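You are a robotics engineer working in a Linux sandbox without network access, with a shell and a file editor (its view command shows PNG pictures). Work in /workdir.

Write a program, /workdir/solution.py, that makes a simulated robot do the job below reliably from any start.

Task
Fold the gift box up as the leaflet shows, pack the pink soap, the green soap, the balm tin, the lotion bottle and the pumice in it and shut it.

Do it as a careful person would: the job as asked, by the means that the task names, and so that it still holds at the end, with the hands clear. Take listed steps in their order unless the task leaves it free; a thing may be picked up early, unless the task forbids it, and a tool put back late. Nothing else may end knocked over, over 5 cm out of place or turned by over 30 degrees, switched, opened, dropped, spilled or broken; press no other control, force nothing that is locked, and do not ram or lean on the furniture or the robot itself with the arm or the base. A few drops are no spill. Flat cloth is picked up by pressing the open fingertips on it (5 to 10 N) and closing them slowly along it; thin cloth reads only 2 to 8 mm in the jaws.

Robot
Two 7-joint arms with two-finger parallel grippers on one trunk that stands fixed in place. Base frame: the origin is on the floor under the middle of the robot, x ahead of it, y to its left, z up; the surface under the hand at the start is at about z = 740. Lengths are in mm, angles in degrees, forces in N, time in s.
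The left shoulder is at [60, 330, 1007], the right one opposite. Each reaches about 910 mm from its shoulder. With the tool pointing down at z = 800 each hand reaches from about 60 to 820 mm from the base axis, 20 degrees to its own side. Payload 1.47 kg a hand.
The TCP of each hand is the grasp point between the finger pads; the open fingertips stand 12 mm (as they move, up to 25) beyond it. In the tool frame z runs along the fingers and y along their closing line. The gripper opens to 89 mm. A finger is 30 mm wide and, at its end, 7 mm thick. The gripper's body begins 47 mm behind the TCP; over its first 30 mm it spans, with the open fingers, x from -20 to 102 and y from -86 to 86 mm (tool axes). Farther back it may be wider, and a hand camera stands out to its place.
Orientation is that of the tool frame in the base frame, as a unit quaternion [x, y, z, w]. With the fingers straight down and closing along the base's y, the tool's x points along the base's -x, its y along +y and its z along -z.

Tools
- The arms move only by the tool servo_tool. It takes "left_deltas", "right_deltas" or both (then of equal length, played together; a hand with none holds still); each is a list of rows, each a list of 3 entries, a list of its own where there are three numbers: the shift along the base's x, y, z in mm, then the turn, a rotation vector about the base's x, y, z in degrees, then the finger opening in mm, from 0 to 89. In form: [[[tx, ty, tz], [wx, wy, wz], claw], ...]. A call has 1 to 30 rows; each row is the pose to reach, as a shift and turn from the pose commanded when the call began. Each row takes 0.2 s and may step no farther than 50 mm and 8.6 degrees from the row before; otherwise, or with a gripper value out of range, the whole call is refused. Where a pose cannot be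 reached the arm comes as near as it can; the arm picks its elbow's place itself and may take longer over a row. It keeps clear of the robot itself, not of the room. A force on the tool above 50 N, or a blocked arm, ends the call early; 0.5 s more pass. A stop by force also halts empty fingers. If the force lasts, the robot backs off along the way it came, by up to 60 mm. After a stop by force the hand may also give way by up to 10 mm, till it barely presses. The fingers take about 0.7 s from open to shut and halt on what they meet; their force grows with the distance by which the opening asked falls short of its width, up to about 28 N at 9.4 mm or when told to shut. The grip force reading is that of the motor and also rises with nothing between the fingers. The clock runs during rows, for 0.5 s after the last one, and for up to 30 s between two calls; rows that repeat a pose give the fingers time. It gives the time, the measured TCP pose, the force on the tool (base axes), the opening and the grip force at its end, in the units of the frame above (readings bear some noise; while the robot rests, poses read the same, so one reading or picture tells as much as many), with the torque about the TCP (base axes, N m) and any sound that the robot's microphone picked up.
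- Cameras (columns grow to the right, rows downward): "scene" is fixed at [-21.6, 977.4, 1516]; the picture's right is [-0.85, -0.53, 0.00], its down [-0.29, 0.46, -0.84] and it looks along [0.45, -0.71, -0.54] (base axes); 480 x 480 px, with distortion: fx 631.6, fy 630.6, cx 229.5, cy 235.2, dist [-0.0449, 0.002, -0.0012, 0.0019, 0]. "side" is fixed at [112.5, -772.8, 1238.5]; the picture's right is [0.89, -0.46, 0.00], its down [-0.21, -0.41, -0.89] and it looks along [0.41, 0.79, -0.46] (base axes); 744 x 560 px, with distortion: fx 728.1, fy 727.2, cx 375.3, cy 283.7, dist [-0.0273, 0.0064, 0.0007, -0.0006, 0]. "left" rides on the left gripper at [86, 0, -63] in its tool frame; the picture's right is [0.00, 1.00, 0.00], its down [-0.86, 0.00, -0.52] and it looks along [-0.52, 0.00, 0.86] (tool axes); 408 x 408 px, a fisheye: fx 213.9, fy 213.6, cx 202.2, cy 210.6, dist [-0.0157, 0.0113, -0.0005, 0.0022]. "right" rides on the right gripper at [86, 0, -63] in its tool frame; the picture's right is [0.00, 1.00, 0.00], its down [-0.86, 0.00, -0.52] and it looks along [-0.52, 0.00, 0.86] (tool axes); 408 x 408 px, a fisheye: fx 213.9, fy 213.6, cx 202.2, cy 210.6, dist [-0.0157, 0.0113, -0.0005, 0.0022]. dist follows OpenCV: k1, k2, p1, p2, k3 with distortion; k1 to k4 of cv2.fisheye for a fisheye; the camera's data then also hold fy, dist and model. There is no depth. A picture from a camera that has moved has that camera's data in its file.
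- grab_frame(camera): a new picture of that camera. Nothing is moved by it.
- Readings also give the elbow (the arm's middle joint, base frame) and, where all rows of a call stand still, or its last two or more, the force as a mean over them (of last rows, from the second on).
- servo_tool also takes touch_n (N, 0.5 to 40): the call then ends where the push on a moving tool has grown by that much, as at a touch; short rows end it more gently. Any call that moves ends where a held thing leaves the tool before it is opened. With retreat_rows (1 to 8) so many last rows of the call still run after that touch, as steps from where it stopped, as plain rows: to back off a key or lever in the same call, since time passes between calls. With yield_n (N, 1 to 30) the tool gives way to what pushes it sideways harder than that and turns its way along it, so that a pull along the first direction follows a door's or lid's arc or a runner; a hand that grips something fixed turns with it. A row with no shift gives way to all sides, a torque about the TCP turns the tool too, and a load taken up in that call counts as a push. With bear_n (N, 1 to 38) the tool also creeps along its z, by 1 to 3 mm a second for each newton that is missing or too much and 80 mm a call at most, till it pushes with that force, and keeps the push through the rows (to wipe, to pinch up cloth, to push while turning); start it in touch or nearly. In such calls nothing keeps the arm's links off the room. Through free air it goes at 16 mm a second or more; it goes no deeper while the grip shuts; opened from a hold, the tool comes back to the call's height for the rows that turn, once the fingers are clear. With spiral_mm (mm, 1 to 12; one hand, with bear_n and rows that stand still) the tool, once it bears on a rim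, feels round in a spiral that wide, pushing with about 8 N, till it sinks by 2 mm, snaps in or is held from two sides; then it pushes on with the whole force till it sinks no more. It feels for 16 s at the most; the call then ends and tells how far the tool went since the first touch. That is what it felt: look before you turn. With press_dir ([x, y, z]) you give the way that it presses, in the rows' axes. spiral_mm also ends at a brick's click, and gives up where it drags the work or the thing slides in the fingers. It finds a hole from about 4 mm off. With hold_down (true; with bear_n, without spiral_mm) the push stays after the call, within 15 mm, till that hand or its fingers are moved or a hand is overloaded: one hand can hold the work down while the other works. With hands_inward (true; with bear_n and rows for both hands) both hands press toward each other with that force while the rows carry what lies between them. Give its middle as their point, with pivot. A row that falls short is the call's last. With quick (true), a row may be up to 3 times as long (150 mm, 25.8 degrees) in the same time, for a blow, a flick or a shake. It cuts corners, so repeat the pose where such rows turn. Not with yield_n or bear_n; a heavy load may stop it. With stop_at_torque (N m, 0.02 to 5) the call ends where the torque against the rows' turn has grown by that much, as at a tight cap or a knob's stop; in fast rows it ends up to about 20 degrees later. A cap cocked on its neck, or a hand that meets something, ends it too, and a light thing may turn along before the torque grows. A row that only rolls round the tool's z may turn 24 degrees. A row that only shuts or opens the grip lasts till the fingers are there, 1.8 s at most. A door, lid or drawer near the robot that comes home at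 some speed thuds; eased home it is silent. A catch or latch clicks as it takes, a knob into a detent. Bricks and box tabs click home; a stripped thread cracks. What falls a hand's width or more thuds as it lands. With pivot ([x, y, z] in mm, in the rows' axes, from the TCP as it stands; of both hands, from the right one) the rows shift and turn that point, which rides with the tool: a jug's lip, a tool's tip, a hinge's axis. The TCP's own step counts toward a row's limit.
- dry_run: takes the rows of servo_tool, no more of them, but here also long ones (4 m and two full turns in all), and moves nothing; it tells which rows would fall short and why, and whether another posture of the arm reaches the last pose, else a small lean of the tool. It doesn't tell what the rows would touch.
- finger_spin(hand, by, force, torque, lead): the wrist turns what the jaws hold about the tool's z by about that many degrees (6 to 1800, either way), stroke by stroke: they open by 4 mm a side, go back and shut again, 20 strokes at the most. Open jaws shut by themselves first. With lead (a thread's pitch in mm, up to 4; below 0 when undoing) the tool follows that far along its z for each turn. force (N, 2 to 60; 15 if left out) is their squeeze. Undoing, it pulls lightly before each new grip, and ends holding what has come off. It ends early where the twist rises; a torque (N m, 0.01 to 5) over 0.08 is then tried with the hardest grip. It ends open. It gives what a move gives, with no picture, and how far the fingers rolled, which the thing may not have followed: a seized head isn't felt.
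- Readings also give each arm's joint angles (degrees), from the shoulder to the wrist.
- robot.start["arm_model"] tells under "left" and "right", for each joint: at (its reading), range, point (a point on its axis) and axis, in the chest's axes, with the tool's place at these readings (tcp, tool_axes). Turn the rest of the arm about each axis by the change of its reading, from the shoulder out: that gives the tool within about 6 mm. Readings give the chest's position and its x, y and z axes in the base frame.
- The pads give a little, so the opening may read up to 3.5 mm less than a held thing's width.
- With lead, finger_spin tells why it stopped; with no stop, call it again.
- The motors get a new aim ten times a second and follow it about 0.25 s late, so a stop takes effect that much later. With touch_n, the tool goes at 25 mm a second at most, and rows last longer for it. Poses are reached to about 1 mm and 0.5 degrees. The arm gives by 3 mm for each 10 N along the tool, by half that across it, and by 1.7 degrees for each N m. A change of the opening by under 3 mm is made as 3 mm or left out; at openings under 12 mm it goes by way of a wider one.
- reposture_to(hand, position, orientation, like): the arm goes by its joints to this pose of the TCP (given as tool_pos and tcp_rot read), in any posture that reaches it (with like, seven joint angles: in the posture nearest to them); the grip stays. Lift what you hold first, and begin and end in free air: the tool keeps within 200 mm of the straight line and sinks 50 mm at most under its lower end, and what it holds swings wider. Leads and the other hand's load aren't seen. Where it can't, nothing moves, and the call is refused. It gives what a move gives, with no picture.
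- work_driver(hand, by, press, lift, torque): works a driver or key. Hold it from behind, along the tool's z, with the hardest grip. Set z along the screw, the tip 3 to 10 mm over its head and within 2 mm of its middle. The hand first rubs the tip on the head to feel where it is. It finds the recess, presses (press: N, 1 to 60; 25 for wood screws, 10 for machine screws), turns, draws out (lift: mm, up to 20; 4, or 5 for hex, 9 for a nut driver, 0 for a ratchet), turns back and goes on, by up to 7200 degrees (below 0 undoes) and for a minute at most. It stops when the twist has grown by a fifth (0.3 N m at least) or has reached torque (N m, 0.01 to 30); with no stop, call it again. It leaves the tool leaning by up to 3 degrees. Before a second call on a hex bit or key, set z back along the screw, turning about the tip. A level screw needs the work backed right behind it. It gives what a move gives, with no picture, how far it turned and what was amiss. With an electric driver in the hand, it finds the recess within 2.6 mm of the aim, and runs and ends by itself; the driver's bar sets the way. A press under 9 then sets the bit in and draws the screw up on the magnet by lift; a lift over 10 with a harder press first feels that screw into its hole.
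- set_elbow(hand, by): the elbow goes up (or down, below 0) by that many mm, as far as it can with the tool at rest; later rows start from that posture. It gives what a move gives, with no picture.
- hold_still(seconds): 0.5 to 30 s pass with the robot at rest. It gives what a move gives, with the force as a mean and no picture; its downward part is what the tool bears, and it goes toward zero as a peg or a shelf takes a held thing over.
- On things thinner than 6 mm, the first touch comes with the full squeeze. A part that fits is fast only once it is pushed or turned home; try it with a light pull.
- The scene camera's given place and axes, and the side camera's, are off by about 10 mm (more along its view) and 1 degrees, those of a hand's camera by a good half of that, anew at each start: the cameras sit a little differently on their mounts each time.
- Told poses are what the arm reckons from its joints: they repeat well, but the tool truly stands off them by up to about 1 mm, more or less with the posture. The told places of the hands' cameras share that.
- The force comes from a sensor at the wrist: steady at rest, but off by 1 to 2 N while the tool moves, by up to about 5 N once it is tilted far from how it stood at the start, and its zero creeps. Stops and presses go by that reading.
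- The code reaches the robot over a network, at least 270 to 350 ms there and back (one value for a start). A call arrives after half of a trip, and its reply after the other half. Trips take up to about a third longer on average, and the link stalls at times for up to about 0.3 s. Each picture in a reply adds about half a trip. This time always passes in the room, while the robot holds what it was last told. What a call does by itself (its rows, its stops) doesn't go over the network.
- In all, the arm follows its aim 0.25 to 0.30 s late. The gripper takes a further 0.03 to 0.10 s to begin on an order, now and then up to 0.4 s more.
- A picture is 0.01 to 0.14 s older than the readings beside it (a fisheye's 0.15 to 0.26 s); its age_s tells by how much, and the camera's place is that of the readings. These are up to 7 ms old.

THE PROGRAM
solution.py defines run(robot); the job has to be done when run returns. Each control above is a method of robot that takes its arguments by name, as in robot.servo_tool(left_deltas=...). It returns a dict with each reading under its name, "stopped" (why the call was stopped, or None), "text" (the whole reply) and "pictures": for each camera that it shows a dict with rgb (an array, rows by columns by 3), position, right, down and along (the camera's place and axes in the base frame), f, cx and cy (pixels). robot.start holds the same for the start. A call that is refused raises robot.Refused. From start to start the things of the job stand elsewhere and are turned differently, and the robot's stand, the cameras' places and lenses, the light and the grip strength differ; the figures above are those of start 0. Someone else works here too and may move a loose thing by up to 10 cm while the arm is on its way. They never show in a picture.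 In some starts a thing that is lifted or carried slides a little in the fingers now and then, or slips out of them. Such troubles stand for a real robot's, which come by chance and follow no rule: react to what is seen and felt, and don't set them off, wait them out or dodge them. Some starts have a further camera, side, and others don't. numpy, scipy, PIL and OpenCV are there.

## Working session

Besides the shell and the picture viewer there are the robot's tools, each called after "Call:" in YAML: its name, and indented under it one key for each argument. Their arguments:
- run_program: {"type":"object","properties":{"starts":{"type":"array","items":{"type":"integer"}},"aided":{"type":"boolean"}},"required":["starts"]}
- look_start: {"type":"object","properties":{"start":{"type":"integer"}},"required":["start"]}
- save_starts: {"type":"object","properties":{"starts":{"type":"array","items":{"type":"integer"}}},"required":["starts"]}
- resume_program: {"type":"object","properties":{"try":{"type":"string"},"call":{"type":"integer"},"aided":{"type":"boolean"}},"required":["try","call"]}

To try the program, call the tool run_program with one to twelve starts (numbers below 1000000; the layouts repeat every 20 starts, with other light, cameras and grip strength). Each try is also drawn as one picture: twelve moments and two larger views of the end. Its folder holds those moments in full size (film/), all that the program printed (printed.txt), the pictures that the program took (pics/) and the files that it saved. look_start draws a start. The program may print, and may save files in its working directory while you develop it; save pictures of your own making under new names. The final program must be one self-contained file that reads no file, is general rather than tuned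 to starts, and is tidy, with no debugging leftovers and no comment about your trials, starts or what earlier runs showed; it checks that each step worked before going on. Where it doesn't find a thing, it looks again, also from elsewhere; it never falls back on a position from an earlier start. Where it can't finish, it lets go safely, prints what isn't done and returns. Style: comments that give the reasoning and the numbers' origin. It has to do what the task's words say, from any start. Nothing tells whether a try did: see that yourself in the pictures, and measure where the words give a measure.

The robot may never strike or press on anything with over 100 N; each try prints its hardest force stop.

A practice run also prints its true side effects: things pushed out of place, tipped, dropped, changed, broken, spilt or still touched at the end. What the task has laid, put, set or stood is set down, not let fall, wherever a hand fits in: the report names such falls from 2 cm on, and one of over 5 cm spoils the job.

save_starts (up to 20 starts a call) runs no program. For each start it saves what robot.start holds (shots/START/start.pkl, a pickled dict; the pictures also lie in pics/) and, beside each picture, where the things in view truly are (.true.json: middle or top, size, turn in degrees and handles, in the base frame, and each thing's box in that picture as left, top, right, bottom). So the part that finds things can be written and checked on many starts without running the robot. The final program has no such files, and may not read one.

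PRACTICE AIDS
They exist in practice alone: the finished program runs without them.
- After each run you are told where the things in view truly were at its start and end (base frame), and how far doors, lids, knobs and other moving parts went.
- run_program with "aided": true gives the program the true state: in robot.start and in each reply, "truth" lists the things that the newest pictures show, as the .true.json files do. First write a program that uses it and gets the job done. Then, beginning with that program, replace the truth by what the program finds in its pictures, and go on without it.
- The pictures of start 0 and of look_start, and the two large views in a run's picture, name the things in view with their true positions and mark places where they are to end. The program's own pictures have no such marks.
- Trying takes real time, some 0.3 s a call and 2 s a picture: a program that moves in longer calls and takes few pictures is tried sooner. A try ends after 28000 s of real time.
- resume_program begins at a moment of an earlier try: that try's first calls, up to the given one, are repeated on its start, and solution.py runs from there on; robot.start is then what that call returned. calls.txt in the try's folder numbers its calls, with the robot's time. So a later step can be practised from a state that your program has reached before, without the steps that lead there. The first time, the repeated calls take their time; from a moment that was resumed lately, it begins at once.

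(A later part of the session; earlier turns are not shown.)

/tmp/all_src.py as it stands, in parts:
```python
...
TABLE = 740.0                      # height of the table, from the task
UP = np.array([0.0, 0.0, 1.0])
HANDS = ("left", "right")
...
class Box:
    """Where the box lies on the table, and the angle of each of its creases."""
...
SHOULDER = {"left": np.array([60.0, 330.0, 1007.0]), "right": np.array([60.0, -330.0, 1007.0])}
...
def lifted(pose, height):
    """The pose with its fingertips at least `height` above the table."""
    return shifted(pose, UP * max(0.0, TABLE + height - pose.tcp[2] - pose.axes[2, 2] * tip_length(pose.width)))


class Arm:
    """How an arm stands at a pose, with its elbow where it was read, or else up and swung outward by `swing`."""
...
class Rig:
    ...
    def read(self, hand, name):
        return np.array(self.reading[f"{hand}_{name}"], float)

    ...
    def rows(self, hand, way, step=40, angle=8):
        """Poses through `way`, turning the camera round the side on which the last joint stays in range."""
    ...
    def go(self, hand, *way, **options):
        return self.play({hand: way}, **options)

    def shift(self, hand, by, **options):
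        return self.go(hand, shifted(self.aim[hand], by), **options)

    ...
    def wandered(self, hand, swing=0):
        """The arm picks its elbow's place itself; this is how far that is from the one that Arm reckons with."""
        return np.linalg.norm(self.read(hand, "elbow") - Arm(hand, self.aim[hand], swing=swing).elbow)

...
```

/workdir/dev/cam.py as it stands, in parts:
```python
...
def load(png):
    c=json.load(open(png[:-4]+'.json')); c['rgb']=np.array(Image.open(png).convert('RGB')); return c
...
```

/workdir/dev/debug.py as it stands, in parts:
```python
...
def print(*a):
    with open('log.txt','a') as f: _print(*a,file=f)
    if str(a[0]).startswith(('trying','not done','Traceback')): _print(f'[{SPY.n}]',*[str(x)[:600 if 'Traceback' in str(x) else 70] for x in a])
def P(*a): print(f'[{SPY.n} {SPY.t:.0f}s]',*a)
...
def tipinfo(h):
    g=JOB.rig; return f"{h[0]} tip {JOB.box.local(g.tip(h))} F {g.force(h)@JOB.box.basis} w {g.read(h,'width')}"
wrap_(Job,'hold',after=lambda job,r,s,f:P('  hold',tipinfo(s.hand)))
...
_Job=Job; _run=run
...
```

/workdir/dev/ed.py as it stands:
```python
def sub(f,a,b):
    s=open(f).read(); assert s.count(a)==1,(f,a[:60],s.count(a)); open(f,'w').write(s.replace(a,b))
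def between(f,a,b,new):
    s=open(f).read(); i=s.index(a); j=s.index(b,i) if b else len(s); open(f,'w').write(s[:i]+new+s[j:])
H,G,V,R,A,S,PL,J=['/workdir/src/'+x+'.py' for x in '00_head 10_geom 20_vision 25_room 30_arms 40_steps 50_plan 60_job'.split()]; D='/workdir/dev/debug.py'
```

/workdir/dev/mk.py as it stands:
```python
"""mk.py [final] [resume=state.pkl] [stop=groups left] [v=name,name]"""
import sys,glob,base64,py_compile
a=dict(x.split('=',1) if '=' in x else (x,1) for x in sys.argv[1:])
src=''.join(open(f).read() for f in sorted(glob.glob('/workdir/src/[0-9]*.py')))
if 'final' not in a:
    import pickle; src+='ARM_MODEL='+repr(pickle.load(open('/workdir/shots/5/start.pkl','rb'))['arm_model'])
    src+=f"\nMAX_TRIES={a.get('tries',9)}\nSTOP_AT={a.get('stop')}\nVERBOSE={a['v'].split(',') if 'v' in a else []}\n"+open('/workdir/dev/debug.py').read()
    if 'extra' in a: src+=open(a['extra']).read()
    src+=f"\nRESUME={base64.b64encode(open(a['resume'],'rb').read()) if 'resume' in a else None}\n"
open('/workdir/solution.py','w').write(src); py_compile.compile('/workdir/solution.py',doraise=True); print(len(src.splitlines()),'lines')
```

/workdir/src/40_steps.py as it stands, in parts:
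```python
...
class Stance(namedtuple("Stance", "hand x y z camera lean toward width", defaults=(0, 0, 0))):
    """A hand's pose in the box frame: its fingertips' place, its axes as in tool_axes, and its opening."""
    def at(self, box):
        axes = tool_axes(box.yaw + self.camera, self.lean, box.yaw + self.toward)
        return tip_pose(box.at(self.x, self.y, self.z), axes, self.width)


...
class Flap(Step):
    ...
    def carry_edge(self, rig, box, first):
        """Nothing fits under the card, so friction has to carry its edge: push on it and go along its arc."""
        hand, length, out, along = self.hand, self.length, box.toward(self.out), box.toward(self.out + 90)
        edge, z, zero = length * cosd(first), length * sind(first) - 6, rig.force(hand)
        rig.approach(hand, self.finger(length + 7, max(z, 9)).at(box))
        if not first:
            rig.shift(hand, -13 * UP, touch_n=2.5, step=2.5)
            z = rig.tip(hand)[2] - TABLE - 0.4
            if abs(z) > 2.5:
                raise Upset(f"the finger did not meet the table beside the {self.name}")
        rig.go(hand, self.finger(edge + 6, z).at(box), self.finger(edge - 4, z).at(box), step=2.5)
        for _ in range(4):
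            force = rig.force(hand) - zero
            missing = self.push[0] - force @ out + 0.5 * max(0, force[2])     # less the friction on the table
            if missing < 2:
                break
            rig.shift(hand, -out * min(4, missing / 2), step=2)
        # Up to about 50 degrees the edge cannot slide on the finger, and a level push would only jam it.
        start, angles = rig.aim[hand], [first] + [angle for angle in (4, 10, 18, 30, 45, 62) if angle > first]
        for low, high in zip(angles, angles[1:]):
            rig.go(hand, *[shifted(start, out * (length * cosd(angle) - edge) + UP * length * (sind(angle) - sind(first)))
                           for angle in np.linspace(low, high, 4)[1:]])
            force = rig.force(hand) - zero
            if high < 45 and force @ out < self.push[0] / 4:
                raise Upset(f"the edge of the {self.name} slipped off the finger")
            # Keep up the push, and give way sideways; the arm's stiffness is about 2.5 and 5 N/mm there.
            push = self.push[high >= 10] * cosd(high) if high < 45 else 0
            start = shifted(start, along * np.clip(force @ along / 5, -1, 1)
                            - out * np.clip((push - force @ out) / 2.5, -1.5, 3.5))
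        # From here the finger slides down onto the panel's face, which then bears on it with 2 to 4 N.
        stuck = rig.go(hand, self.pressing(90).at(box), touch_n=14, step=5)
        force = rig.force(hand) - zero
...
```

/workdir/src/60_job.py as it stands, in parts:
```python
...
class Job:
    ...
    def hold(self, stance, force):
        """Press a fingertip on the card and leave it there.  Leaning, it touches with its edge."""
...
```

```bash
cd /workdir; for s in 8 9 13; do echo "== $s"; awk '/group \[.front wall/,0' runs/053_start$s/log.txt | cut -c1-330; done; echo; awk '/^\[3[0-9] /,/^\[60 /' runs/053_start8/log.txt | cut -c1-150
```

```text
== 8
[183 384s] == group ['front wall']
[183 384s]   spare 15
[183 384s]   carry_out
[184 388s]   jump left 30 off 121
[189 399s]   hold l tip [-0.4 47.7  9.9] F [ 1.5 -2.1 28.3] w 0.0
   ~[191]  ['right hand out of reach, approached as far as the arm can: row 12 (row 12: the arm would meet the other arm; short by 4.0 mm and 5.0 degrees)']
trying again: a pose was out of reach
[191 407s]   at upset l tip [-0.4 47.7  9.9] F [ 1.5 -2.  28.8] w 0.0 | r tip [  19.4 -163.8  122.8] F [-0.3 -0.   0.1] w 0.0
   ~[192]  ['right hand out of reach, approached as far as the arm can: row 1 (row 1: the arm would meet the other arm; short by 8.0 mm and 0.0 degrees)']
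   ~[194]  ['right hand out of reach, approached as far as the arm can: row 1 (row 1: the arm would meet the other arm; short by 6.0 mm and 0.0 degrees)']
   ~[195]  ['right hand out of reach, approached as far as the arm can: row 1 (row 1: the arm would meet the other arm; short by 30.0 mm and 0.0 degrees)']
   ~[196]  ['right hand out of reach, approached as far as the arm can: row 1 (row 1: the arm would meet the other arm; short by 30.0 mm and 0.0 degrees)']
   ~[197]  ['right hand out of reach, approached as far as the arm can: row 1 (row 1: the arm would meet the other arm; short by 30.0 mm and 0.0 degrees)']
not done: front wall, flap, left wing, left back ear, right wing, right back ear, back wall, packing, lid (the hands cannot come up)
[197 415s]   at upset l tip [ -2.7  42.5 103.5] F [ 0.7 -0.6  0.4] w 0.0 | r tip [  18.9 -163.3  125.1] F [-0.5 -0.   0.2] w 0.0
   ~[199]  ['right hand out of reach, approached as far as the arm can: row 1 (row 1: the arm would meet the other arm; short by 8.0 mm and 0.0 degrees)']
   ~[200]  ['right hand out of reach, approached as far as the arm can: row 1 (row 1: the arm would meet the other arm; short by 8.0 mm and 0.0 degrees)']
   ~[201]  ['right hand out of reach, approached as far as the arm can: row 1 (row 1: the arm would meet the other arm; short by 30.0 mm and 0.0 degrees)']
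   ~[202]  ['right hand out of reach, approached as far as the arm can: row 1 (row 1: the arm would meet the other arm; short by 30.0 mm and 0.0 degrees)']
   ~[203]  ['right hand out of reach, approached as far as the arm can: row 1 (row 1: the arm would meet the other arm; short by 30.0 mm and 0.0 degrees)']
[203 422s] end
== 9
[163 365s] == group ['front wall']
[163 365s]   spare 16
[163 365s]   carry_out
[164 368s]   jump left 30 off 115
[169 379s]   hold l tip [ 0.2 49.1  9.8] F [ 0.1 -0.4 29. ] w 0.0
   ~[171]  ['right hand out of reach, approached as far as the arm can: row 12 (row 12: the arm would meet the other arm; short by 5.0 mm and 5.0 degrees)']
trying again: a pose was out of reach
[171 388s]   at upset l tip [ 0.  49.1  9.9] F [ 0.5  0.3 26.7] w 0.0 | r tip [  15.5 -167.2  122.5] F [-0.2 -0.2 -0.2] w 0.0
   ~[172]  ['right hand out of reach, approached as far as the arm can: row 1 (row 1: the arm would meet the other arm; short by 8.0 mm and 0.0 degrees)']
   ~[174]  ['right hand out of reach, approached as far as the arm can: row 1 (row 1: the arm would meet the other arm; short by 8.0 mm and 0.0 degrees)']
   ~[175]  ['right hand out of reach, approached as far as the arm can: row 1 (row 1: the arm would meet the other arm; short by 30.0 mm and 0.0 degrees)']
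   ~[176]  ['right hand out of reach, approached as far as the arm can: row 1 (row 1: the arm would meet the other arm; short by 30.0 mm and 0.0 degrees)']
   ~[177]  ['right hand out of reach, approached as far as the arm can: row 1 (row 1: the arm would meet the other arm; short by 30.0 mm and 0.0 degrees)']
not done: front wall, flap, left wing, left back ear, right wing, right back ear, back wall, packing, lid (the hands cannot come up)
[177 395s]   at upset l tip [ -2.2  43.5 102.7] F [-0.4  0.4  0. ] w 0.0 | r tip [  15.5 -166.9  122.4] F [-0.1 -0.3 -0.2] w 0.0
   ~[179]  ['right hand out of reach, approached as far as the arm can: row 1 (row 1: the arm would meet the other arm; short by 6.0 mm and 0.0 degrees)']
   ~[180]  ['right hand out of reach, approached as far as the arm can: row 1 (row 1: the arm would meet the other arm; short by 8.0 mm and 0.0 degrees)']
   ~[181]  ['right hand out of reach, approached as far as the arm can: row 1 (row 1: the arm would meet the other arm; short by 30.0 mm and 0.0 degrees)']
   ~[182]  ['right hand out of reach, approached as far as the arm can: row 1 (row 1: the arm would meet the other arm; short by 30.0 mm and 0.0 degrees)']
   ~[183]  ['right hand out of reach, approached as far as the arm can: row 1 (row 1: the arm would meet the other arm; short by 30.0 mm and 0.0 degrees)']
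[183 402s] end
== 13
[195 407s] == group ['front wall']
[195 407s]   spare 18
[195 407s]   carry_out
[196 411s]   jump left 30 off 114
[201 422s]   hold l tip [-0.3 48.5  9.5] F [-0.8 -2.8 29.6] w 0.0
   ~[203]  ['right hand out of reach, approached as far as the arm can: row 13 (row 13: the arm would meet the other arm; short by 5.0 mm and 5.0 degrees)']
trying again: a pose was out of reach
[203 431s]   at upset l tip [-0.3 48.6  9.6] F [-0.4 -1.9 27. ] w 0.0 | r tip [  12.5 -174.2  120.5] F [-0.3  0.3 -0.2] w 0.0
   ~[204]  ['right hand out of reach, approached as far as the arm can: row 1 (row 1: the arm would meet the other arm; short by 8.0 mm and 0.0 degrees)']
   ~[206]  ['right hand out of reach, approached as far as the arm can: row 1 (row 1: the arm would meet the other arm; short by 8.0 mm and 0.0 degrees)']
   ~[207]  ['right hand out of reach, approached as far as the arm can: row 1 (row 1: the arm would meet the other arm; short by 30.0 mm and 0.0 degrees)']
   ~[208]  ['right hand out of reach, approached as far as the arm can: row 1 (row 1: the arm would meet the other arm; short by 30.0 mm and 0.0 degrees)']
   ~[209]  ['right hand out of reach, approached as far as the arm can: row 1 (row 1: the arm would meet the other arm; short by 30.0 mm and 0.0 degrees)']
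not done: front wall, flap, left wing, left back ear, right wing, right back ear, back wall, packing, lid (the hands cannot come up)
[209 438s]   at upset l tip [ -2.4  43.3 102.8] F [ 0.1 -0.4 -0.4] w 0.0 | r tip [  12.4 -173.7  120.4] F [-0.2  0.3 -0.2] w 0.0
   ~[211]  ['right hand out of reach, approached as far as the arm can: row 1 (row 1: the arm would meet the other arm; short by 8.0 mm and 0.0 degrees)']
   ~[212]  ['right hand out of reach, approached as far as the arm can: row 1 (row 1: the arm would meet the other arm; short by 8.0 mm and 0.0 degrees)']
   ~[213]  ['right hand out of reach, approached as far as the arm can: row 1 (row 1: the arm would meet the other arm; short by 30.0 mm and 0.0 degrees)']
   ~[214]  ['right hand out of reach, approached as far as the arm can: row 1 (row 1: the arm would meet the other arm; short by 30.0 mm and 0.0 degrees)']
   ~[215]  ['right hand out of reach, approached as far as the arm can: row 1 (row 1: the arm would meet the other arm; short by 30.0 mm and 0.0 degrees)']
[215 445s] end

[30 69s] survey box [419.9 259.2] -80.9 err [ 0.7 -1.2] 0.1 
[30 69s] edge 183.0 {'left': [-3.57, -6.93, 1.6, 0.48, -0.15, -0.08, -0.08], 'right': [-5.54, 7.0, 6.04, -0.21, -0.38, -0.02, 0.04]} {'pink soap': [44
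[30 69s] == group first side
[30 69s]   carry_out
[32 80s]        r tip [ 30.8   0.1 124.7] F [0.1 0.2 0. ] w 0.0  
[32 80s]   jump right 30 off 228
[34 85s]        r tip [30.1  0.3 62.1] F [-0.3 -0.1  0. ] w 0.0  
[35 88s]        r tip [30.4  0.6 16.9] F [-0.2 -0.1  0.1] w 0.0 ['touch_n'] 
[36 90s]        r tip [30.1  0.9  8.4] F [-0.6 -0.2  0.4] w 0.0 ['touch_n'] 
[37 92s]        r tip [28.8  2.1  7.6] F [ 0.9 -1.7 27.3] w 0.0 ['bear_n'] 
[37 92s]   hold r tip [28.8  2.1  7.6] F [ 0.9 -1.7 27.3] w 0.0
[38 94s]        l tip [-166.5   -0.5  115.5] F [ 0.3  0.8 -0.1] w 0.0  
[39 96s]        l tip [-166.8   -0.7  115.5] F [0.4 0.4 0.2] w 0.0  
[40 96s]   see1 217/217 box [420.9 262.4] -81.3 err [-0.6 -1. ] -0.3 
[40 96s]   step left side left
[41 98s]        l tip [-166.3   -0.3    9.2] F [-0.4 -0.   0.4] w 0.0  
[42 100s]        l tip [-166.1   -0.7    0.7] F [-0.1  0.5  0.3] w 0.0 ['touch_n'] 
[43 102s]        l tip [-158.8    0.8    0.6] F [-6.5  0.1  2.4] w 0.0  
[44 104s]        l tip [-158.7    0.8    0.7] F [-14.4  -0.2   3. ] w 0.0  
[45 105s]        l tip [-158.1    0.7    2.9] F [-13.9   0.6  -0.1] w 0.0  ls=2
[46 107s]        l tip [-157.6    0.8    7.6] F [-11.4   1.3  -1.1] w 0.0  ls=8
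[47 108s]        l tip [-155.8    0.7   14.3] F [-13.7   1.2  -0.5] w 0.0  ls=16
[48 110s]        l tip [-151.6    0.6   25.1] F [-14.5  -0.2   3.3] w 0.0  ls=30
[49 111s]        l tip [-142.5    0.8   36.3] F [-11.6  -2.    7. ] w 0.0  ls=48
[50 113s]        l tip [-130.9    0.8   44.8] F [-6.4  0.3  5.7] w 0.0  ls=65
[51 114s]        l tip [-126.3    1.4   45.9] F [-0.  -0.2  0.1] w 0.0 ['touch_n'] ls=33
[52 116s]        l tip [-167.    -0.4   48.2] F [0.  0.2 0.4] w 0.0  ls=33
[53 118s]        l tip [-166.5   -0.3   13.5] F [0.1 0.5 0.5] w 0.0  ls=33
[54 120s]        l tip [-152.    -0.4   13.3] F [0.  0.2 0.4] w 0.0  ls=33
[55 122s]        l tip [-149.4    0.4   14.5] F [-4.3  0.1  2.5] w 0.0  ls=35
[56 123s]        l tip [-145.1    0.6   14.7] F [-3.6  0.5  2.2] w 0.0  ls=44
[57 124s]        l tip [-140.6    0.8   14.8] F [-3.9  0.4  2.4] w 0.0  ls=51
[58 126s]        l tip [-135.9    0.4   14.8] F [-3.9  0.6  2.5] w 0.0  ls=58
[59 127s]        l tip [-133.1   -0.    17.4] F [-2.5  1.  -0.7] w 0.0  ls=62
trying again: the edge of the left side slipped off the finger
[59 127s]   at upset l tip [-133.1   -0.    17.4] F [-2.5  1.  -0.7] w 0.0 | r tip [33.1  1.2  7.7] F [ 3.5 -2.5 28.4] w 0.0
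[67 139s]   jump right 0 off 68
[68 142s]   see2 475/476 box [420.6 256.6] -80.7 err [ 2.3 -0.8] 0.3 ls=31/33
[68 142s]   carry_out
[69 144s]   jump right 30 off 92
[74 156s]   hold r tip [28.1  1.7  7.7] F [ 0.5 -0.9 27.4] w 0.0
[77 158s]   see1 206/206 box [421.  260.3] -81.0 err [-0.4 -0.9] -0.0 ls=33/33
[77 158s]   step left side left
[78 161s]        l tip [-167.2   -0.9   20.3] F [-0.1 -0.3  0.3] w 0.0  ls=33
[79 164s]        l tip [-149.6   -0.1   21.5] F [-4.1  0.1  2.7] w 0.0  ls=40
[80 165s]        l tip [-145.5   -0.    21.8] F [-4.1  0.9  2.5] w 0.0  ls=46
[81 167s]        l tip [-140.8    0.1   21. ] F [-4.2  0.4  2.5] w 0.0  ls=54
[82 168s]        l tip [-137.3   -0.5   21.3] F [-4.  -0.2  2.6] w 0.0  ls=59
[83 169s]        l tip [-132.9   -0.5   21.4] F [-3.7  0.2  2.2] w 0.0  ls=65
[84 171s]        l tip [-126.5   -1.6   27.3] F [-2.9  0.1 -1.2] w 0.0  ls=74
[85 172s]        l tip [-116.    -2.1   35.7] F [-2.8  0.  -1.7] w 0.0  ls=87
[86 174s]        l tip [-113.2   -1.6   35.5] F [-3.  -0.5  0.3] w 0.0 ['touch_n'] ls=90
[87 176s]        l tip [-87.1  -1.6  25.2] F [-7.6 -2.7  6.7] w 0.0  ls=138 lbe=-6 lfe=-6
[89 190s]        l tip [-167.2   -1.3   34.5] F [0.2 0.2 0.4] w 0.0  ls=83
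[97 200s]   jump right 0 off 68
[98 203s]   see2 532/533 box [419.6 257. ] -80.8 err [-0.1 -0.4] 0.2 ls=88/83
[98 203s] == group ['right side', 'right front ear', 'right back ear', 'right side']
[98 203s]   spare 5
[98 203s]   carry_out
[99 205s]   jump left 30 off 121
[104 217s]   hold l tip [-29.9  -0.    7.8] F [ 1.8  0.7 24.8] w 0.0
[107 220s]   see1 211/211 box [419.2 256. ] -80.7 err [ 0.9 -0.9] 0.3 ls=88/83
[107 220s]   step right side right
[108 223s]        r tip [167.5  -0.6   8.5] F [-0.1 -0.1 -0.1] w 0.0  ls=83
[109 225s]        r tip [167.2  -0.7   0.4] F [-0.4 -0.3 -0.1] w 0.0 ['touch_n'] ls=83
[110 227s]        r tip [158.8   0.9   0.2] F [ 7.2 -2.7  5. ] w 0.0  ls=83
[111 228s]        r tip [158.8   1.1   0.3] F [10.9 -4.3  6.9] w 0.0  ls=83
[112 230s]        r tip [158.4   1.4   0.6] F [13.5 -4.8  8. ] w 0.0  ls=83
[113 231s]        r tip [158.2   1.6   0.6] F [15.  -4.7  8.5] w 0.0  ls=83
[114 232s]        r tip [158.1   1.7   0.6] F [12.4 -1.8  2.6] w 0.0  ls=83
[115 234s]        r tip [157.8   1.7   4. ] F [11.2 -0.4 -1. ] w 0.0  rs=4 ls=83
[116 236s]        r tip [156.8   1.7   9.6] F [13.6 -0.1 -1.2] w 0.0  rs=11 ls=83
[117 237s]        r tip [152.3   2.   21.3] F [15.4 -1.6  2.4] w 0.0  rs=26 ls=83
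[118 238s]        r tip [139.1   2.6  35.3] F [8.2 0.9 4.3] w 0.0  rs=53 ls=83
[119 240s]        r tip [125.9   2.2  41.8] F [4.  1.6 1.2] w 0.0  rs=71 ls=83
[120 242s]        r tip [114.2   0.9  35.3] F [3.1 0.3 1.3] w 0.0 ['touch_n'] rs=86 ls=83
[121 244s]        r tip [85.3  0.6 25.6] F [ 5.2 -2.7  6.1] w 0.0  rfe=-4 rs=137 rbe=-4 ls=83
[123 258s]        r tip [166.    0.6  34.7] F [-0.5 -0.3  0.1] w 0.0  rs=82 ls=83
[124 261s]        r tip [ 140.5 -101.7  114.1] F [-0.3  0.   0. ] w 0.0  rs=82 ls=83
[125 262s]        r tip [ 140.6 -102.2  114.3] F [-0.2 -0.2  0.1] w 0.0  rs=82 ls=83
[126 262s]   see1 201/201 box [420.  258.7] -80.2 err [ 0.1 -1. ] -0.2 ls=87/83 rs=83/82
[126 262s]   step right front ear right
[127 265s]        r tip [ 140.9 -102.3    7.8] F [-0.2 -0.3  0.1] w 0.0  rs=82 ls=83
[128 272s]        r tip [ 68.2 -44.8  10.9] F [-1.1  0.2  0.2] w 0.0 ['touch_n'] rfe=156 rs=78 ls=83
[129 275s]        r tip [  82.5 -104.     8.6] F [-0.4  0.1  0.2] w 0.0  rfe=85 rs=77 ls=83
[130 278s]        r tip [140.8 106.1 114.9] F [-0.4  0.3  0.4] w 0.0  rfe=85 rs=77 ls=83
[131 280s]        r tip [140.4 106.5 114.6] F [-0.2  0.1  0.3] w 0.0  rfe=85 rs=77 ls=83
[132 280s]   see1 236/236 box [420.4 257.8] -80.3 err [ 1.1 -0.8] -0.3 ls=87/83 rs=83/77 rfe=80/85
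[132 280s]   step right back ear right
[133 282s]        r tip [140.7 107.3   7.6] F [-0.3 -0.   0.5] w 0.0  rfe=85 rs=77 ls=83
[134 289s]        r tip [67.6 48.2 11.5] F [-0.8  0.7  0.2] w 0.0 ['touch_n'] rfe=85 rs=77 rbe=155 ls=83
[135 292s]        r tip [ 82.8 107.3   7.9] F [-0.3  0.1  0.2] w 0.0  rfe=85 rs=76 rbe=81 ls=83
[136 294s]        r tip [134.7   0.6 114.3] F [ 0.   0.1 -0.3] w 0.0  rfe=85 rs=76 rbe=81 ls=83
[137 295s]        r tip [134.8   0.9 114.4] F [-0.3  0.1  0.2] w 0.0  rfe=85 rs=76 rbe=81 ls=83
[138 295s]   see1 239/239 box [420.  257.8] -80.3 err [ 1.1 -1.2] -0.3 ls=87/83 rs=83/76 rfe=80/85 rbe=80/81
[138 295s]   step right side right
[139 298s]        r tip [134.6   0.9   6.5] F [-0.2 -0.2  0.1] w 0.0  rfe=85 rs=76 rbe=81 ls=83
[140 300s]        r tip [112.5   1.1   6.6] F [ 0.7  0.5 -0.1] w 0.0 ['touch_n'] rfe=85 rs=91 rbe=81 ls=83
[141 302s]        r tip [135.4  -0.    7.2] F [-0.3 -0.   0.2] w 0.0  rfe=85 rs=82 rbe=81 ls=83
[149 313s]   jump left 0 off 120
[150 316s]   see2 548/555 box [418.6 258.2] -80.3 err [ 0.7 -0.5] -0.3 ls=87/83 rs=89/82 rfe=81/85 rbe=81/81
[150 316s] == group ['left front ear', 'left back ear', 'left side']
[150 316s]   spare 15
[150 316s]   carry_out
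[151 319s]   jump right 30 off 91
[156 330s]   hold r tip [28.6  0.7  7.6] F [-0.3 -1.  23.1] w 0.0
[159 333s]   see1 208/208 box [419.4 259.7] -80.5 err [ 0.2 -0.6] -0.5 ls=86/83 rs=88/82 rfe=81/85 rbe=81/81
[159 333s]   step left front ear left
[160 336s]        l tip [-141.6 -103.7    8.5] F [ 0.4 -0.2  0.2] w 0.0  rfe=85 rs=82 rbe=81 ls=83
[161 342s]        l tip [-68.5 -45.2  12. ] F [ 1.  -0.4  0.6] w 0.0 ['touch_n'] rfe=85 rs=82 rbe=81 ls=80 lfe=157
[162 345s]        l tip [ -82.5 -104.6    9.1] F [ 0.7 -0.2  0.3] w 0.0  rfe=85 rs=82 rbe=81 ls=80 lfe=82
[163 348s]        l tip [-142.   106.   115.7] F [0.7 0.3 0.3] w 0.0  rfe=85 rs=82 rbe=81 ls=80 lfe=82
[164 349s]        l tip [-141.8  105.5  115.5] F [0.5 0.  0.5] w 0.0  rfe=85 rs=82 rbe=81 ls=80 lfe=82
[165 349s]   see1 230/231 box [419.3 260.5] -80.4 err [-0.6 -0.6] -0.4 ls=86/80 lfe=80/82 rs=89/82 rfe=81/85 rbe=81/81
[165 349s]   step left back ear left
[166 352s]        l tip [-141.5  105.7    8.8] F [0.5 0.  0.5] w 0.0  rfe=85 rs=82 rbe=81 ls=80 lfe=82
[167 358s]        l tip [-68.3  47.4  12.4] F [0.6 0.4 0.3] w 0.0 ['touch_n'] rfe=85 rs=82 rbe=81 ls=79 lbe=156 lfe=82
[168 361s]        l tip [-83.  106.5   9.3] F [ 0.3 -0.4  0.1] w 0.0  rfe=85 rs=82 rbe=81 ls=79 lbe=82 lfe=82
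[169 363s]        l tip [-135.     0.2  115.3] F [ 0.4 -0.2  0.4] w 0.0  rfe=85 rs=82 rbe=81 ls=79 lbe=82 lfe=82
[170 364s]        l tip [-134.8   -0.1  115.5] F [ 0.5 -0.3  0.4] w 0.0  rfe=85 rs=82 rbe=81 ls=79 lbe=82 lfe=82
[171 364s]   see1 248/248 box [419.4 260.2] -80.4 err [-0.2 -0.5] -0.4 ls=87/79 lfe=80/82 lbe=80/82 rs=89/82 rfe=82/85 rbe=81/81
[171 364s]   step left side left
[172 367s]        l tip [-135.1   -0.3    7.3] F [ 0.4 -0.1  0.1] w 0.0  rfe=85 rs=82 rbe=81 ls=79 lbe=82 lfe=82
[173 370s]        l tip [-112.6    0.1    7.7] F [-1.3  0.6  0.3] w 0.0 ['touch_n'] rfe=85 rs=82 rbe=81 ls=92 lbe=81 lfe=82
[174 371s]        l tip [-135.8   -0.5    6.5] F [ 0.6 -0.4  0.3] w 0.0  rfe=85 rs=82 rbe=81 ls=84 lbe=81 lfe=82
[182 382s]   jump right 0 off 66
[183 384s]   see2 527/532 box [418.3 255.7] -80.0 err [ 1.1 -0.9] -0.0 ls=87/84 lfe=81/82 lbe=80/81 rs=89/82 rfe=82/84 rbe=82/81
[183 384s] == group ['front wall']
[183 384s]   spare 15
[183 384s]   carry_out
[184 388s]   jump left 30 off 121
[189 399s]   hold l tip [-0.4 47.7  9.9] F [ 1.5 -2.1 28.3] w 0.0
   ~[191]  ['right hand out of reach, approached as far as the arm can: row 12 (row 12: the arm would meet the other arm; short by 4.0 mm and 5.0 degr
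trying again: a pose was out of reach
[191 407s]   at upset l tip [-0.4 47.7  9.9] F [ 1.5 -2.  28.8] w 0.0 | r tip [  19.4 -163.8  122.8] F [-0.3 -0.   0.1] w 0.0
   ~[192]  ['right hand out of reach, approached as far as the arm can: row 1 (row 1: the arm would meet the other arm; short by 8.0 mm and 0.0 degree
   ~[194]  ['right hand out of reach, approached as far as the arm can: row 1 (row 1: the arm would meet the other arm; short by 6.0 mm and 0.0 degree
   ~[195]  ['right hand out of reach, approached as far as the arm can: row 1 (row 1: the arm would meet the other arm; short by 30.0 mm and 0.0 degre
   ~[196]  ['right hand out of reach, approached as far as the arm can: row 1 (row 1: the arm would meet the other arm; short by 30.0 mm and 0.0 degre
   ~[197]  ['right hand out of reach, approached as far as the arm can: row 1 (row 1: the arm would meet the other arm; short by 30.0 mm and 0.0 degre
not done: front wall, flap, left wing, left back ear, right wing, right back ear, back wall, packing, lid (the hands cannot come up)
[197 415s]   at upset l tip [ -2.7  42.5 103.5] F [ 0.7 -0.6  0.4] w 0.0 | r tip [  18.9 -163.3  125.1] F [-0.5 -0.   0.2] w 0.0
   ~[199]  ['right hand out of reach, approached as far as the arm can: row 1 (row 1: the arm would meet the other arm; short by 8.0 mm and 0.0 degree
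   ~[200]  ['right hand out of reach, approached as far as the arm can: row 1 (row 1: the arm would meet the other arm; short by 8.0 mm and 0.0 degree
   ~[201]  ['right hand out of reach, approached as far as the arm can: row 1 (row 1: the arm would meet the other arm; short by 30.0 mm and 0.0 degre
   ~[202]  ['right hand out of reach, approached as far as the arm can: row 1 (row 1: the arm would meet the other arm; short by 30.0 mm and 0.0 degre
   ~[203]  ['right hand out of reach, approached as far as the arm can: row 1 (row 1: the arm would meet the other arm; short by 30.0 mm and 0.0 degre
[203 422s] end
```

```bash
cd /workdir; cat > /tmp/t.py <<'EOF'
exec(open('/workdir/dev/lib.py').read())
M=pickle.load(open('/workdir/shots/5/start.pkl','rb'))['arm_model']
print({k:np.round(v,1).tolist() for k,v in M['left'].items()})
for name,box,tip,dc in (('8',Box(418.3,255.7,-80),(19.4,-163.8,122.8),13),('9',Box(420,238,-86),(15.5,-167,122.5),13),('13',Box(426,240,-86),(12.5,-174,120.5),10),('15 ok',Box(417,260,-75),(0,-198,115),0),('5 ok',Box(471,260,-75),(0,-198,115),0)):
    L=Arm('left',Stance("left", 0, 48, 10, 118, 28, 118).at(box),swing=30)
    p=Stance('right',*tip,-90+dc).at(box); R=Arm('right',p)
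    d=np.linalg.norm(R.balls[:,None,:3]-L.balls[:,:3],axis=2)-R.balls[:,None,3]-L.balls[:,3]
    i,j=np.unravel_index(d.argmin(),d.shape)
    print(name,p.tcp,d.min().round(),i,j,R.balls[i],L.balls[j],'elbows',R.elbow,L.elbow,'to shoulder',(np.linalg.norm(R.balls[:,:3]-SHOULDER['left'],axis=1)-R.balls[:,3]).min().round(),len(R.balls))
EOF
python3 /tmp/t.py; ls runs/053_start9 runs/053_start9/film; cat dev/x1.py | head -40
```

```text
runs/053_start9:
calls.txt
film
film.png
log.txt
pics
printed.txt
solution.py
state_030.pkl
state_065.pkl
state_080.pkl
state_130.pkl
state_163.pkl

runs/053_start9/film:
00_0s.png
01_21s.png
02_43s.png
03_64s.png
04_82s.png
05_111s.png
06_137s.png
07_185s.png
08_222s.png
09_269s.png
10_341s.png
11_402s.png
def chain(model, angles):
    axes, shift, places = np.eye(3), np.zeros(3), []
    for point, axis, change in zip(np.array(model["point"]), np.array(model["axis"]), angles - model["at"]):
        places.append(axes @ point + shift)
        spin = turn(unit(axis) * change)
        axes, shift = axes @ spin, shift + axes @ (point - spin @ point)
    return axes @ model["tcp"] + shift, axes @ np.array(model["tool_axes"]).T, places[3]
def posture(g,hand,goal,swing):
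    model=MODEL[hand]; chest=np.array([0,0,1007.]); arm=Arm(hand,goal); out=unit(goal.tcp-WRIST_BEHIND*goal.axes[:,2]-SHOULDER[hand])
    elbow=SHOULDER[hand]+turn(out*swing*SIGN[hand])@(arm.elbow-SHOULDER[hand])
    def err(q):
        t,a,e=chain(model,q); return np.concatenate([t+chest-goal.tcp,5*turn_vector(a@goal.axes.T),0.1*(e+chest-elbow)])
    side=-SIGN[hand]; r=least_squares(err,[-side*arm.azimuth,20,0,90,0,70,np.clip(side*arm.roll,-170,170)],bounds=np.array(model['range']).T)
    P('want',elbow,'q',r.x,'cost',r.cost); return r.x
def info(g,tag,hs=HANDS):
    for h in hs:
        a=Arm(h,g.aim[h]); P(tag,h,'elbow',g.read(h,'elbow'),'model',a.elbow,'j',g.read(h,'joint angles'))
def parts(a,b,ha,hb):
    B=[np.vstack([x.balls,[[*(x.elbow+(SHOULDER[h]-x.elbow)*k/5),58] for k in range(1,6)]]) for x,h in ((a,ha),(b,hb))]
    d=np.linalg.norm(B[0][:,None,:3]-B[1][:,:3],axis=2)-B[0][:,None,3]-B[1][:,3]; i,j=np.unravel_index(d.argmin(),d.shape); return f'{d.min():.0f}({i},{j})'
import re
def dry(g,h,way,tag):
    rows=[[(p.tcp-g.aim[h].tcp).tolist(),turn_vector(p.axes@g.aim[h].axes.T).tolist(),0.] for p in way]
    t=g.robot.r.dry_run(**{h+'_deltas':rows})['text']; m=re.search(r'row (\d+)',t); P('dry',tag,t[:200].replace('\n',' '))
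    k=int(m[1])-1 if m else len(way)-1
    P('  at',JOB.box.local(way[k].tcp),'gaps',[parts(Arm(h,p),g.arm(OTHER[h]),h,OTHER[h]) for p in way[max(0,k-1):k+1]])
def probes(g,box,F):
    dry(g,'right',[F.rolling(y,z).at(box) for y,z in [(-130,60)]+F.OVER+F.DOWN],'roll')
    for z in (10,65,115,170):
        for x in (25,-40):
            dry(g,'right',[Stance('right',120,-200,z,-90).at(box)]+[Stance('right',x+100-k*8,-200,z,-90).at(box) for k in range(29)],f'x{z}') if x==25 else 0
        dry(g,'right',[Stance('right',120,-100,z,-90).at(box)]+[Stance('right',120-k*7,-60,z,-90).at(box) for k in range(29)],f'x-60 {z}')
    for z in (10,55): dry(g,'right',[Stance('right',60,-100,z,-90).at(box)]+[Stance('right',40,-90+k*4,z,-90).at(box) for k in range(29)],f'y {z}')
def go_on(job):
    g,box=job.rig,job.box; G=job.groups[0]; F=G.steps[0]
    job.hold(G.holder,G.force); info(g,'held')
    g.travel('right',Stance('right',130,-120,115,-90).at(box),115); info(g,'over')
    probes(g,box,F)
    for swing in (25,45):
        g.rise('left',62); goal=g.aim['left']; t=SPY.tTraceback (most recent call last):
  File "/tmp/t.py", line 3, in <module>
    print({k:np.round(v,1).tolist() for k,v in M['left'].items()})
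             ~~~~~~~~^^^^^
    return _wrapfunc(a, 'round', decimals=decimals, out=out)
    return _wrapit(obj, method, *args, **kwds)
    result = getattr(arr, method)(*args, **kwds)
numpy._core._exceptions._UFuncOutputCastingError: Cannot cast ufunc 'multiply' output from dtype('float64') to dtype('bool') with casting rule 'same_kind'
```

View /workdir/runs/053_start9/film.png

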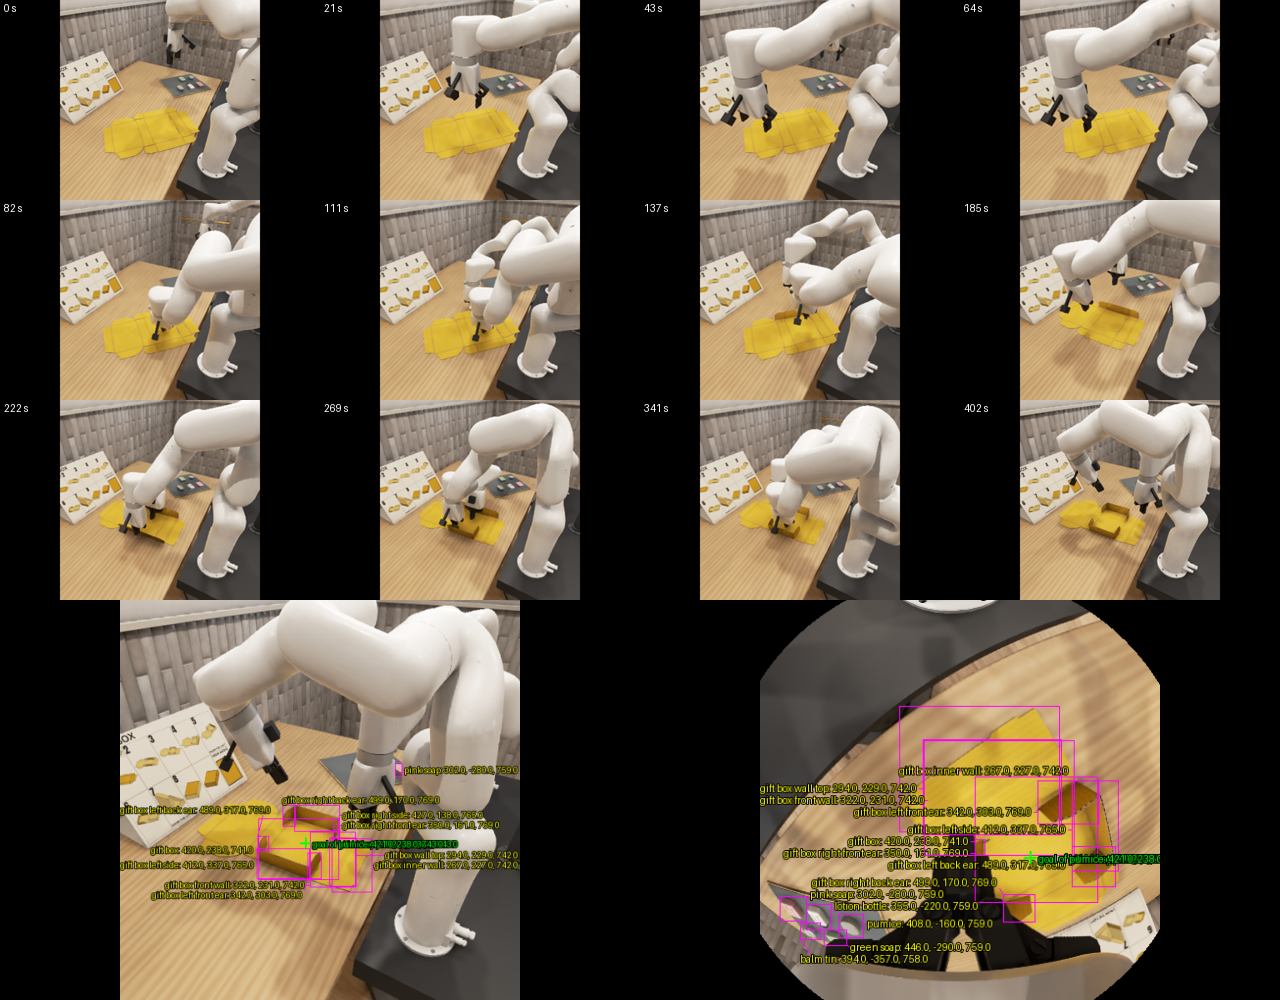

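```bash
cd /workdir; sed -i "s/print({k:np.round.*/print(M['left'])/" /tmp/t.py; python3 /tmp/t.py; awk '/group \[.front wall/,/step inner/' runs/053_start15/log.txt | cut -c1-170; sed -n 165,173p runs/053_start9/calls.txt | cut -c1-250
```

```text
{'at': [76.46, -32.61, -58.23, 126.8, -28.51, 73.9, -148.65], 'range': [[-175.0, 175.0], [-116.0, 118.0], [-175.0, 175.0], [-3.0, 181.0], [-175.0, 175.0], [-95.0, 178.0], [-175.0, 175.0]], 'point': [[60.0, 330.0, 0.0], [60.0, 330.0, 0.0], [23.0, 483.5, 246.8], [71.9, 471.3, 261.7], [388.3, 321.9, 232.1], [388.3, 321.9, 232.1], [453.2, 282.4, 135.1]], 'axis': [[0.0, 0.0, -1.0], [0.9722, 0.2341, 0.0], [0.1261, -0.5239, -0.8424], [0.3442, 0.8195, -0.4582], [-0.8205, 0.4998, 0.2774], [0.5203, 0.854, 0.0004], [-0.0001, -0.0005, 1.0]], 'slides': [False, False, False, False, False, False, False], 'tcp': [453.2, 282.5, -14.7], 'tool_axes': [[-1.0, 0.0001, -0.0001], [0.0001, 1.0, 0.0005], [0.0001, 0.0005, -1.0]]}
8 [260.36 208.15 886.4 ] 110.0 11 25 [ 254.5   221.96 1031.4    42.  ] [  93.49  356.02 1048.79   58.  ] elbows [ 118.6 -172.6 1252.8] [ 227.44  460.08 1215.97] to shoulder 173.0 30
9 [254.49 210.89 886.1 ] 100.0 11 26 [ 250.1   225.23 1031.1    42.  ] [ 132.65  376.52 1089.09   58.  ] elbows [ 117.01 -171.45 1252.43] [ 241.62  446.3  1212.22] to shoulder 158.0 30
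13 [253.3  215.39 884.1 ] 96.0 11 26 [ 249.67  229.95 1029.1    42.  ] [ 133.88  376.21 1088.16   58.  ] elbows [ 117.5  -167.76 1249.89] [ 244.7   445.53 1209.89] to shoulder 150.0 30
15 ok [225.75 208.75 878.6 ] 89.0 11 25 [ 221.86  223.24 1023.6    42.  ] [  91.55  357.44 1049.39   58.  ] elbows [ 107.61 -175.25 1256.82] [ 217.74  467.21 1218.93] to shoulder 145.0 30
5 ok [279.75 208.75 878.6 ] 118.0 11 26 [ 275.86  223.24 1023.6    42.  ] [ 136.89  379.94 1082.98   58.  ] elbows [ 126.57 -166.79 1246.91] [ 252.23  454.86 1196.96] to shoulder 174.0 30
[195 412s] == group ['front wall']
[195 412s]   spare -2
[198 426s]    grip 0 l tip [-100.     0.5   22. ] F [-1.4  0.   0. ] w 2.9
[200 431s]    grip 34 l tip [-91.9   3.   22.9] F [-1.6  0.  -0.1] w 34.0
[208 441s]   see2 527/528 box [425.5 258.7] -75.0 err [0.4 0.4] -0.0 ls=83/83 lfe=87/82 lbe=81/80 rs=86/82 rfe=80/82 rbe=81/80
[208 441s]   carry_out
[209 445s]   jump left 30 off 123
[214 456s]   hold l tip [-0.2 48.   9.5] F [-0.3 -0.5 27.5] w 0.0
[218 466s]   see1 141/141 box [426.8 259.3] -75.4 err [0.1 1.8] -0.4 ls=83/83 lfe=87/82 lbe=81/80 rs=85/82 rfe=80/82 rbe=81/80
[218 466s]   step front wall right
[218 466s]   step inner wall right
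165 370.5 s reposture_to
166 372.4 s servo_tool
167 375.1 s servo_tool
168 376.8 s servo_tool
169 379.3 s servo_tool
170 384.2 s servo_tool
171 387.5 s servo_tool
172 388.6 s servo_tool
173 390.3 s servo_tool
```

```bash
cd /workdir; cat > /tmp/e.py <<'EOF'
exec(open('/workdir/dev/ed.py').read())
sub(S,'''            rig.shift(hand, -13 * UP, touch_n=2.5, step=2.5)
            z = rig.tip(hand)[2] - TABLE - 0.4
            if abs(z) > 2.5:''','''            rig.shift(hand, -13 * UP, touch_n=2.5, step=2.5)
            z = rig.tip(hand)[2] - TABLE - 0.9           # which presses it on the table with 3 N
            if abs(z) > 3:''')
sub(S,'''        for _ in range(4):
            force = rig.force(hand) - zero''','''        for _ in range(0 if first else 4):
            force = rig.force(hand) - zero''')
sub(S,'''            if high < 45 and force @ out < self.push[0] / 4:''','''            if not first and high < 45 and force @ out < self.push[0] / 4:''')
sub(D,'''w {g.read(h,'width')}"''','''w {g.read(h,'width')} e{g.wandered(h):.0f}"''')
EOF
python3 /tmp/e.py; cat > dev/x2.py <<'EOF'
def info(g,tag,hs=HANDS):
    for h in hs:
        a=Arm(h,g.aim[h]); P(tag,h,'tcp',g.aim[h].tcp,'elbow',g.read(h,'elbow'),'model',a.elbow,f'{a.roll:.0f}','j',g.read(h,'joint angles'))
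def go_on(job):
    g,box=job.rig,job.box; G=job.groups[0]; F=G.steps[0]
    info(g,'begin'); job.hold(G.holder,G.force); info(g,'held')
    goal=lifted(F.stances[0].at(box),115)
    try:
        for p in g.rows('right',[goal])[1::2]+[goal]:
            g.go('right',p); info(g,'way',['right'])
    except Upset: info(g,'stuck')
_Job.go_on=go_on
EOF
python3 dev/mk.py resume=runs/053_start9/state_163.pkl extra=dev/x2.py
```

```text
1714 lines
```

Call:
resume_program:
  try: "053_start9"
  call: 163
  aided: true

```text
start 9: the program ran to its end; ended at 399 s after 22 calls; force stops 0; side effects: gift box is still touched; picture: runs/054_start9/film.png
truly, at the start (base frame, mm): gift box middle [348.0, 236.0, 741.0], turned -42.0 degrees; pink soap middle [302.0, -280.0, 759.0], turned -38.0 degrees; gift box inside top [349.0, 237.0, 743.0], turned -42.0 degrees; green soap middle [446.0, -290.0, 759.0], turned -38.0 degrees; balm tin middle [394.0, -357.0, 758.0], turned -38.0 degrees; lotion bottle middle [355.0, -220.0, 759.0], turned -38.0 degrees; pumice middle [408.0, -160.0, 759.0], turned -38.0 degrees; gift box fittings board middle [412.0, -252.0, 744.0], turned -38.0 degrees; gift box right front ear middle [370.0, 81.0, 741.0], turned to -0.0 degrees (shut 90.0, open 0.0); gift box right side middle [437.0, 155.0, 741.0], turned to 0.0 degrees (shut 90.0, open 0.0); gift box wall top middle [264.0, 143.0, 741.0], turned to -0.0 degrees (shut 90.0, open 0.0); gift box front wall middle [282.0, 163.0, 741.0], turned to -0.0 degrees (shut 90.0, open 0.0); gift box inner wall middle [245.0, 123.0, 741.0], turned to -0.0 degrees (shut 90.0, open 0.0); gift box right back ear middle [503.0, 227.0, 741.0], turned to 0.0 degrees (shut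 90.0, open 0.0); gift box back wall middle [414.0, 309.0, 741.0], turned to -0.0 degrees (shut 90.0, open 0.0); gift box left front ear middle [192.0, 243.0, 741.0], turned to -0.0 degrees (shut 90.0, open 0.0)
truly, at the end (base frame, mm): gift box middle [421.0, 238.0, 741.0], turned -86.0 degrees; pink soap middle [302.0, -280.0, 759.0], turned -38.0 degrees; gift box inside top [422.0, 238.0, 743.0], turned -86.0 degrees; green soap middle [446.0, -290.0, 759.0], turned -38.0 degrees; balm tin middle [394.0, -357.0, 758.0], turned -38.0 degrees; lotion bottle middle [355.0, -220.0, 759.0], turned -38.0 degrees; pumice middle [408.0, -160.0, 759.0], turned -38.0 degrees; gift box back wall middle [519.0, 245.0, 741.0], turned to 0.2 degrees (shut 90.0, open 0.0); gift box left back ear middle [490.0, 316.0, 769.0], turned to 80.6 degrees (shut 90.0, open 0.0); gift box right back ear middle [500.0, 170.0, 769.0], turned to 81.7 degrees (shut 90.0, open 0.0); gift box left side middle [413.0, 337.0, 765.0], turned to 82.4 degrees (shut 90.0, open 0.0); gift box right side middle [428.0, 138.0, 765.0], turned to 82.1 degrees (shut 90.0, open 0.0); gift box lid middle [611.0, 252.0, 742.0], turned to -0.1 degrees (shut 90.0, open 0.0); gift box inner wall middle [268.0, 227.0, 742.0], turned to -0.0 degrees (shut 90.0, open 0.0); gift box left front ear middle [343.0, 303.0, 769.0], turned to 85.7 degrees (shut 90.0, open 0.0); gift box wall top middle [295.0, 229.0, 742.0], turned to -0.0 degrees (shut 90.0, open 0.0)
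truly, parts that move: gift box right front ear turns from 90 (shut) to 0 (open) degrees: -0 at the start, -6.6 to 156.2 on the way, 81.2 at the end; gift box right side turns from 90 (shut) to 0 (open) degrees: 0 at the start, 0 to 137.7 on the way, 82.1 at the end; gift box wall top turns from 90 (shut) to 0 (open) degrees: -0 at the start, -0 to -0 on the way, -0 at the end; gift box front wall turns from 90 (shut) to 0 (open) degrees: -0 at the start, -0 to 0.2 on the way, 0 at the end; gift box inner wall turns from 90 (shut) to 0 (open) degrees: -0 at the start, -0 to -0 on the way, -0 at the end; gift box right back ear turns from 90 (shut) to 0 (open) degrees: 0 at the start, -6.5 to 157.5 on the way, 81.7 at the end; gift box back wall turns from 90 (shut) to 0 (open) degrees: -0 at the start, -0.4 to 0.2 on the way, 0.2 at the end; gift box left front ear turns from 90 (shut) to 0 (open) degrees: -0 at the start, -7.8 to 159.8 on the way, 85.7 at the end
```

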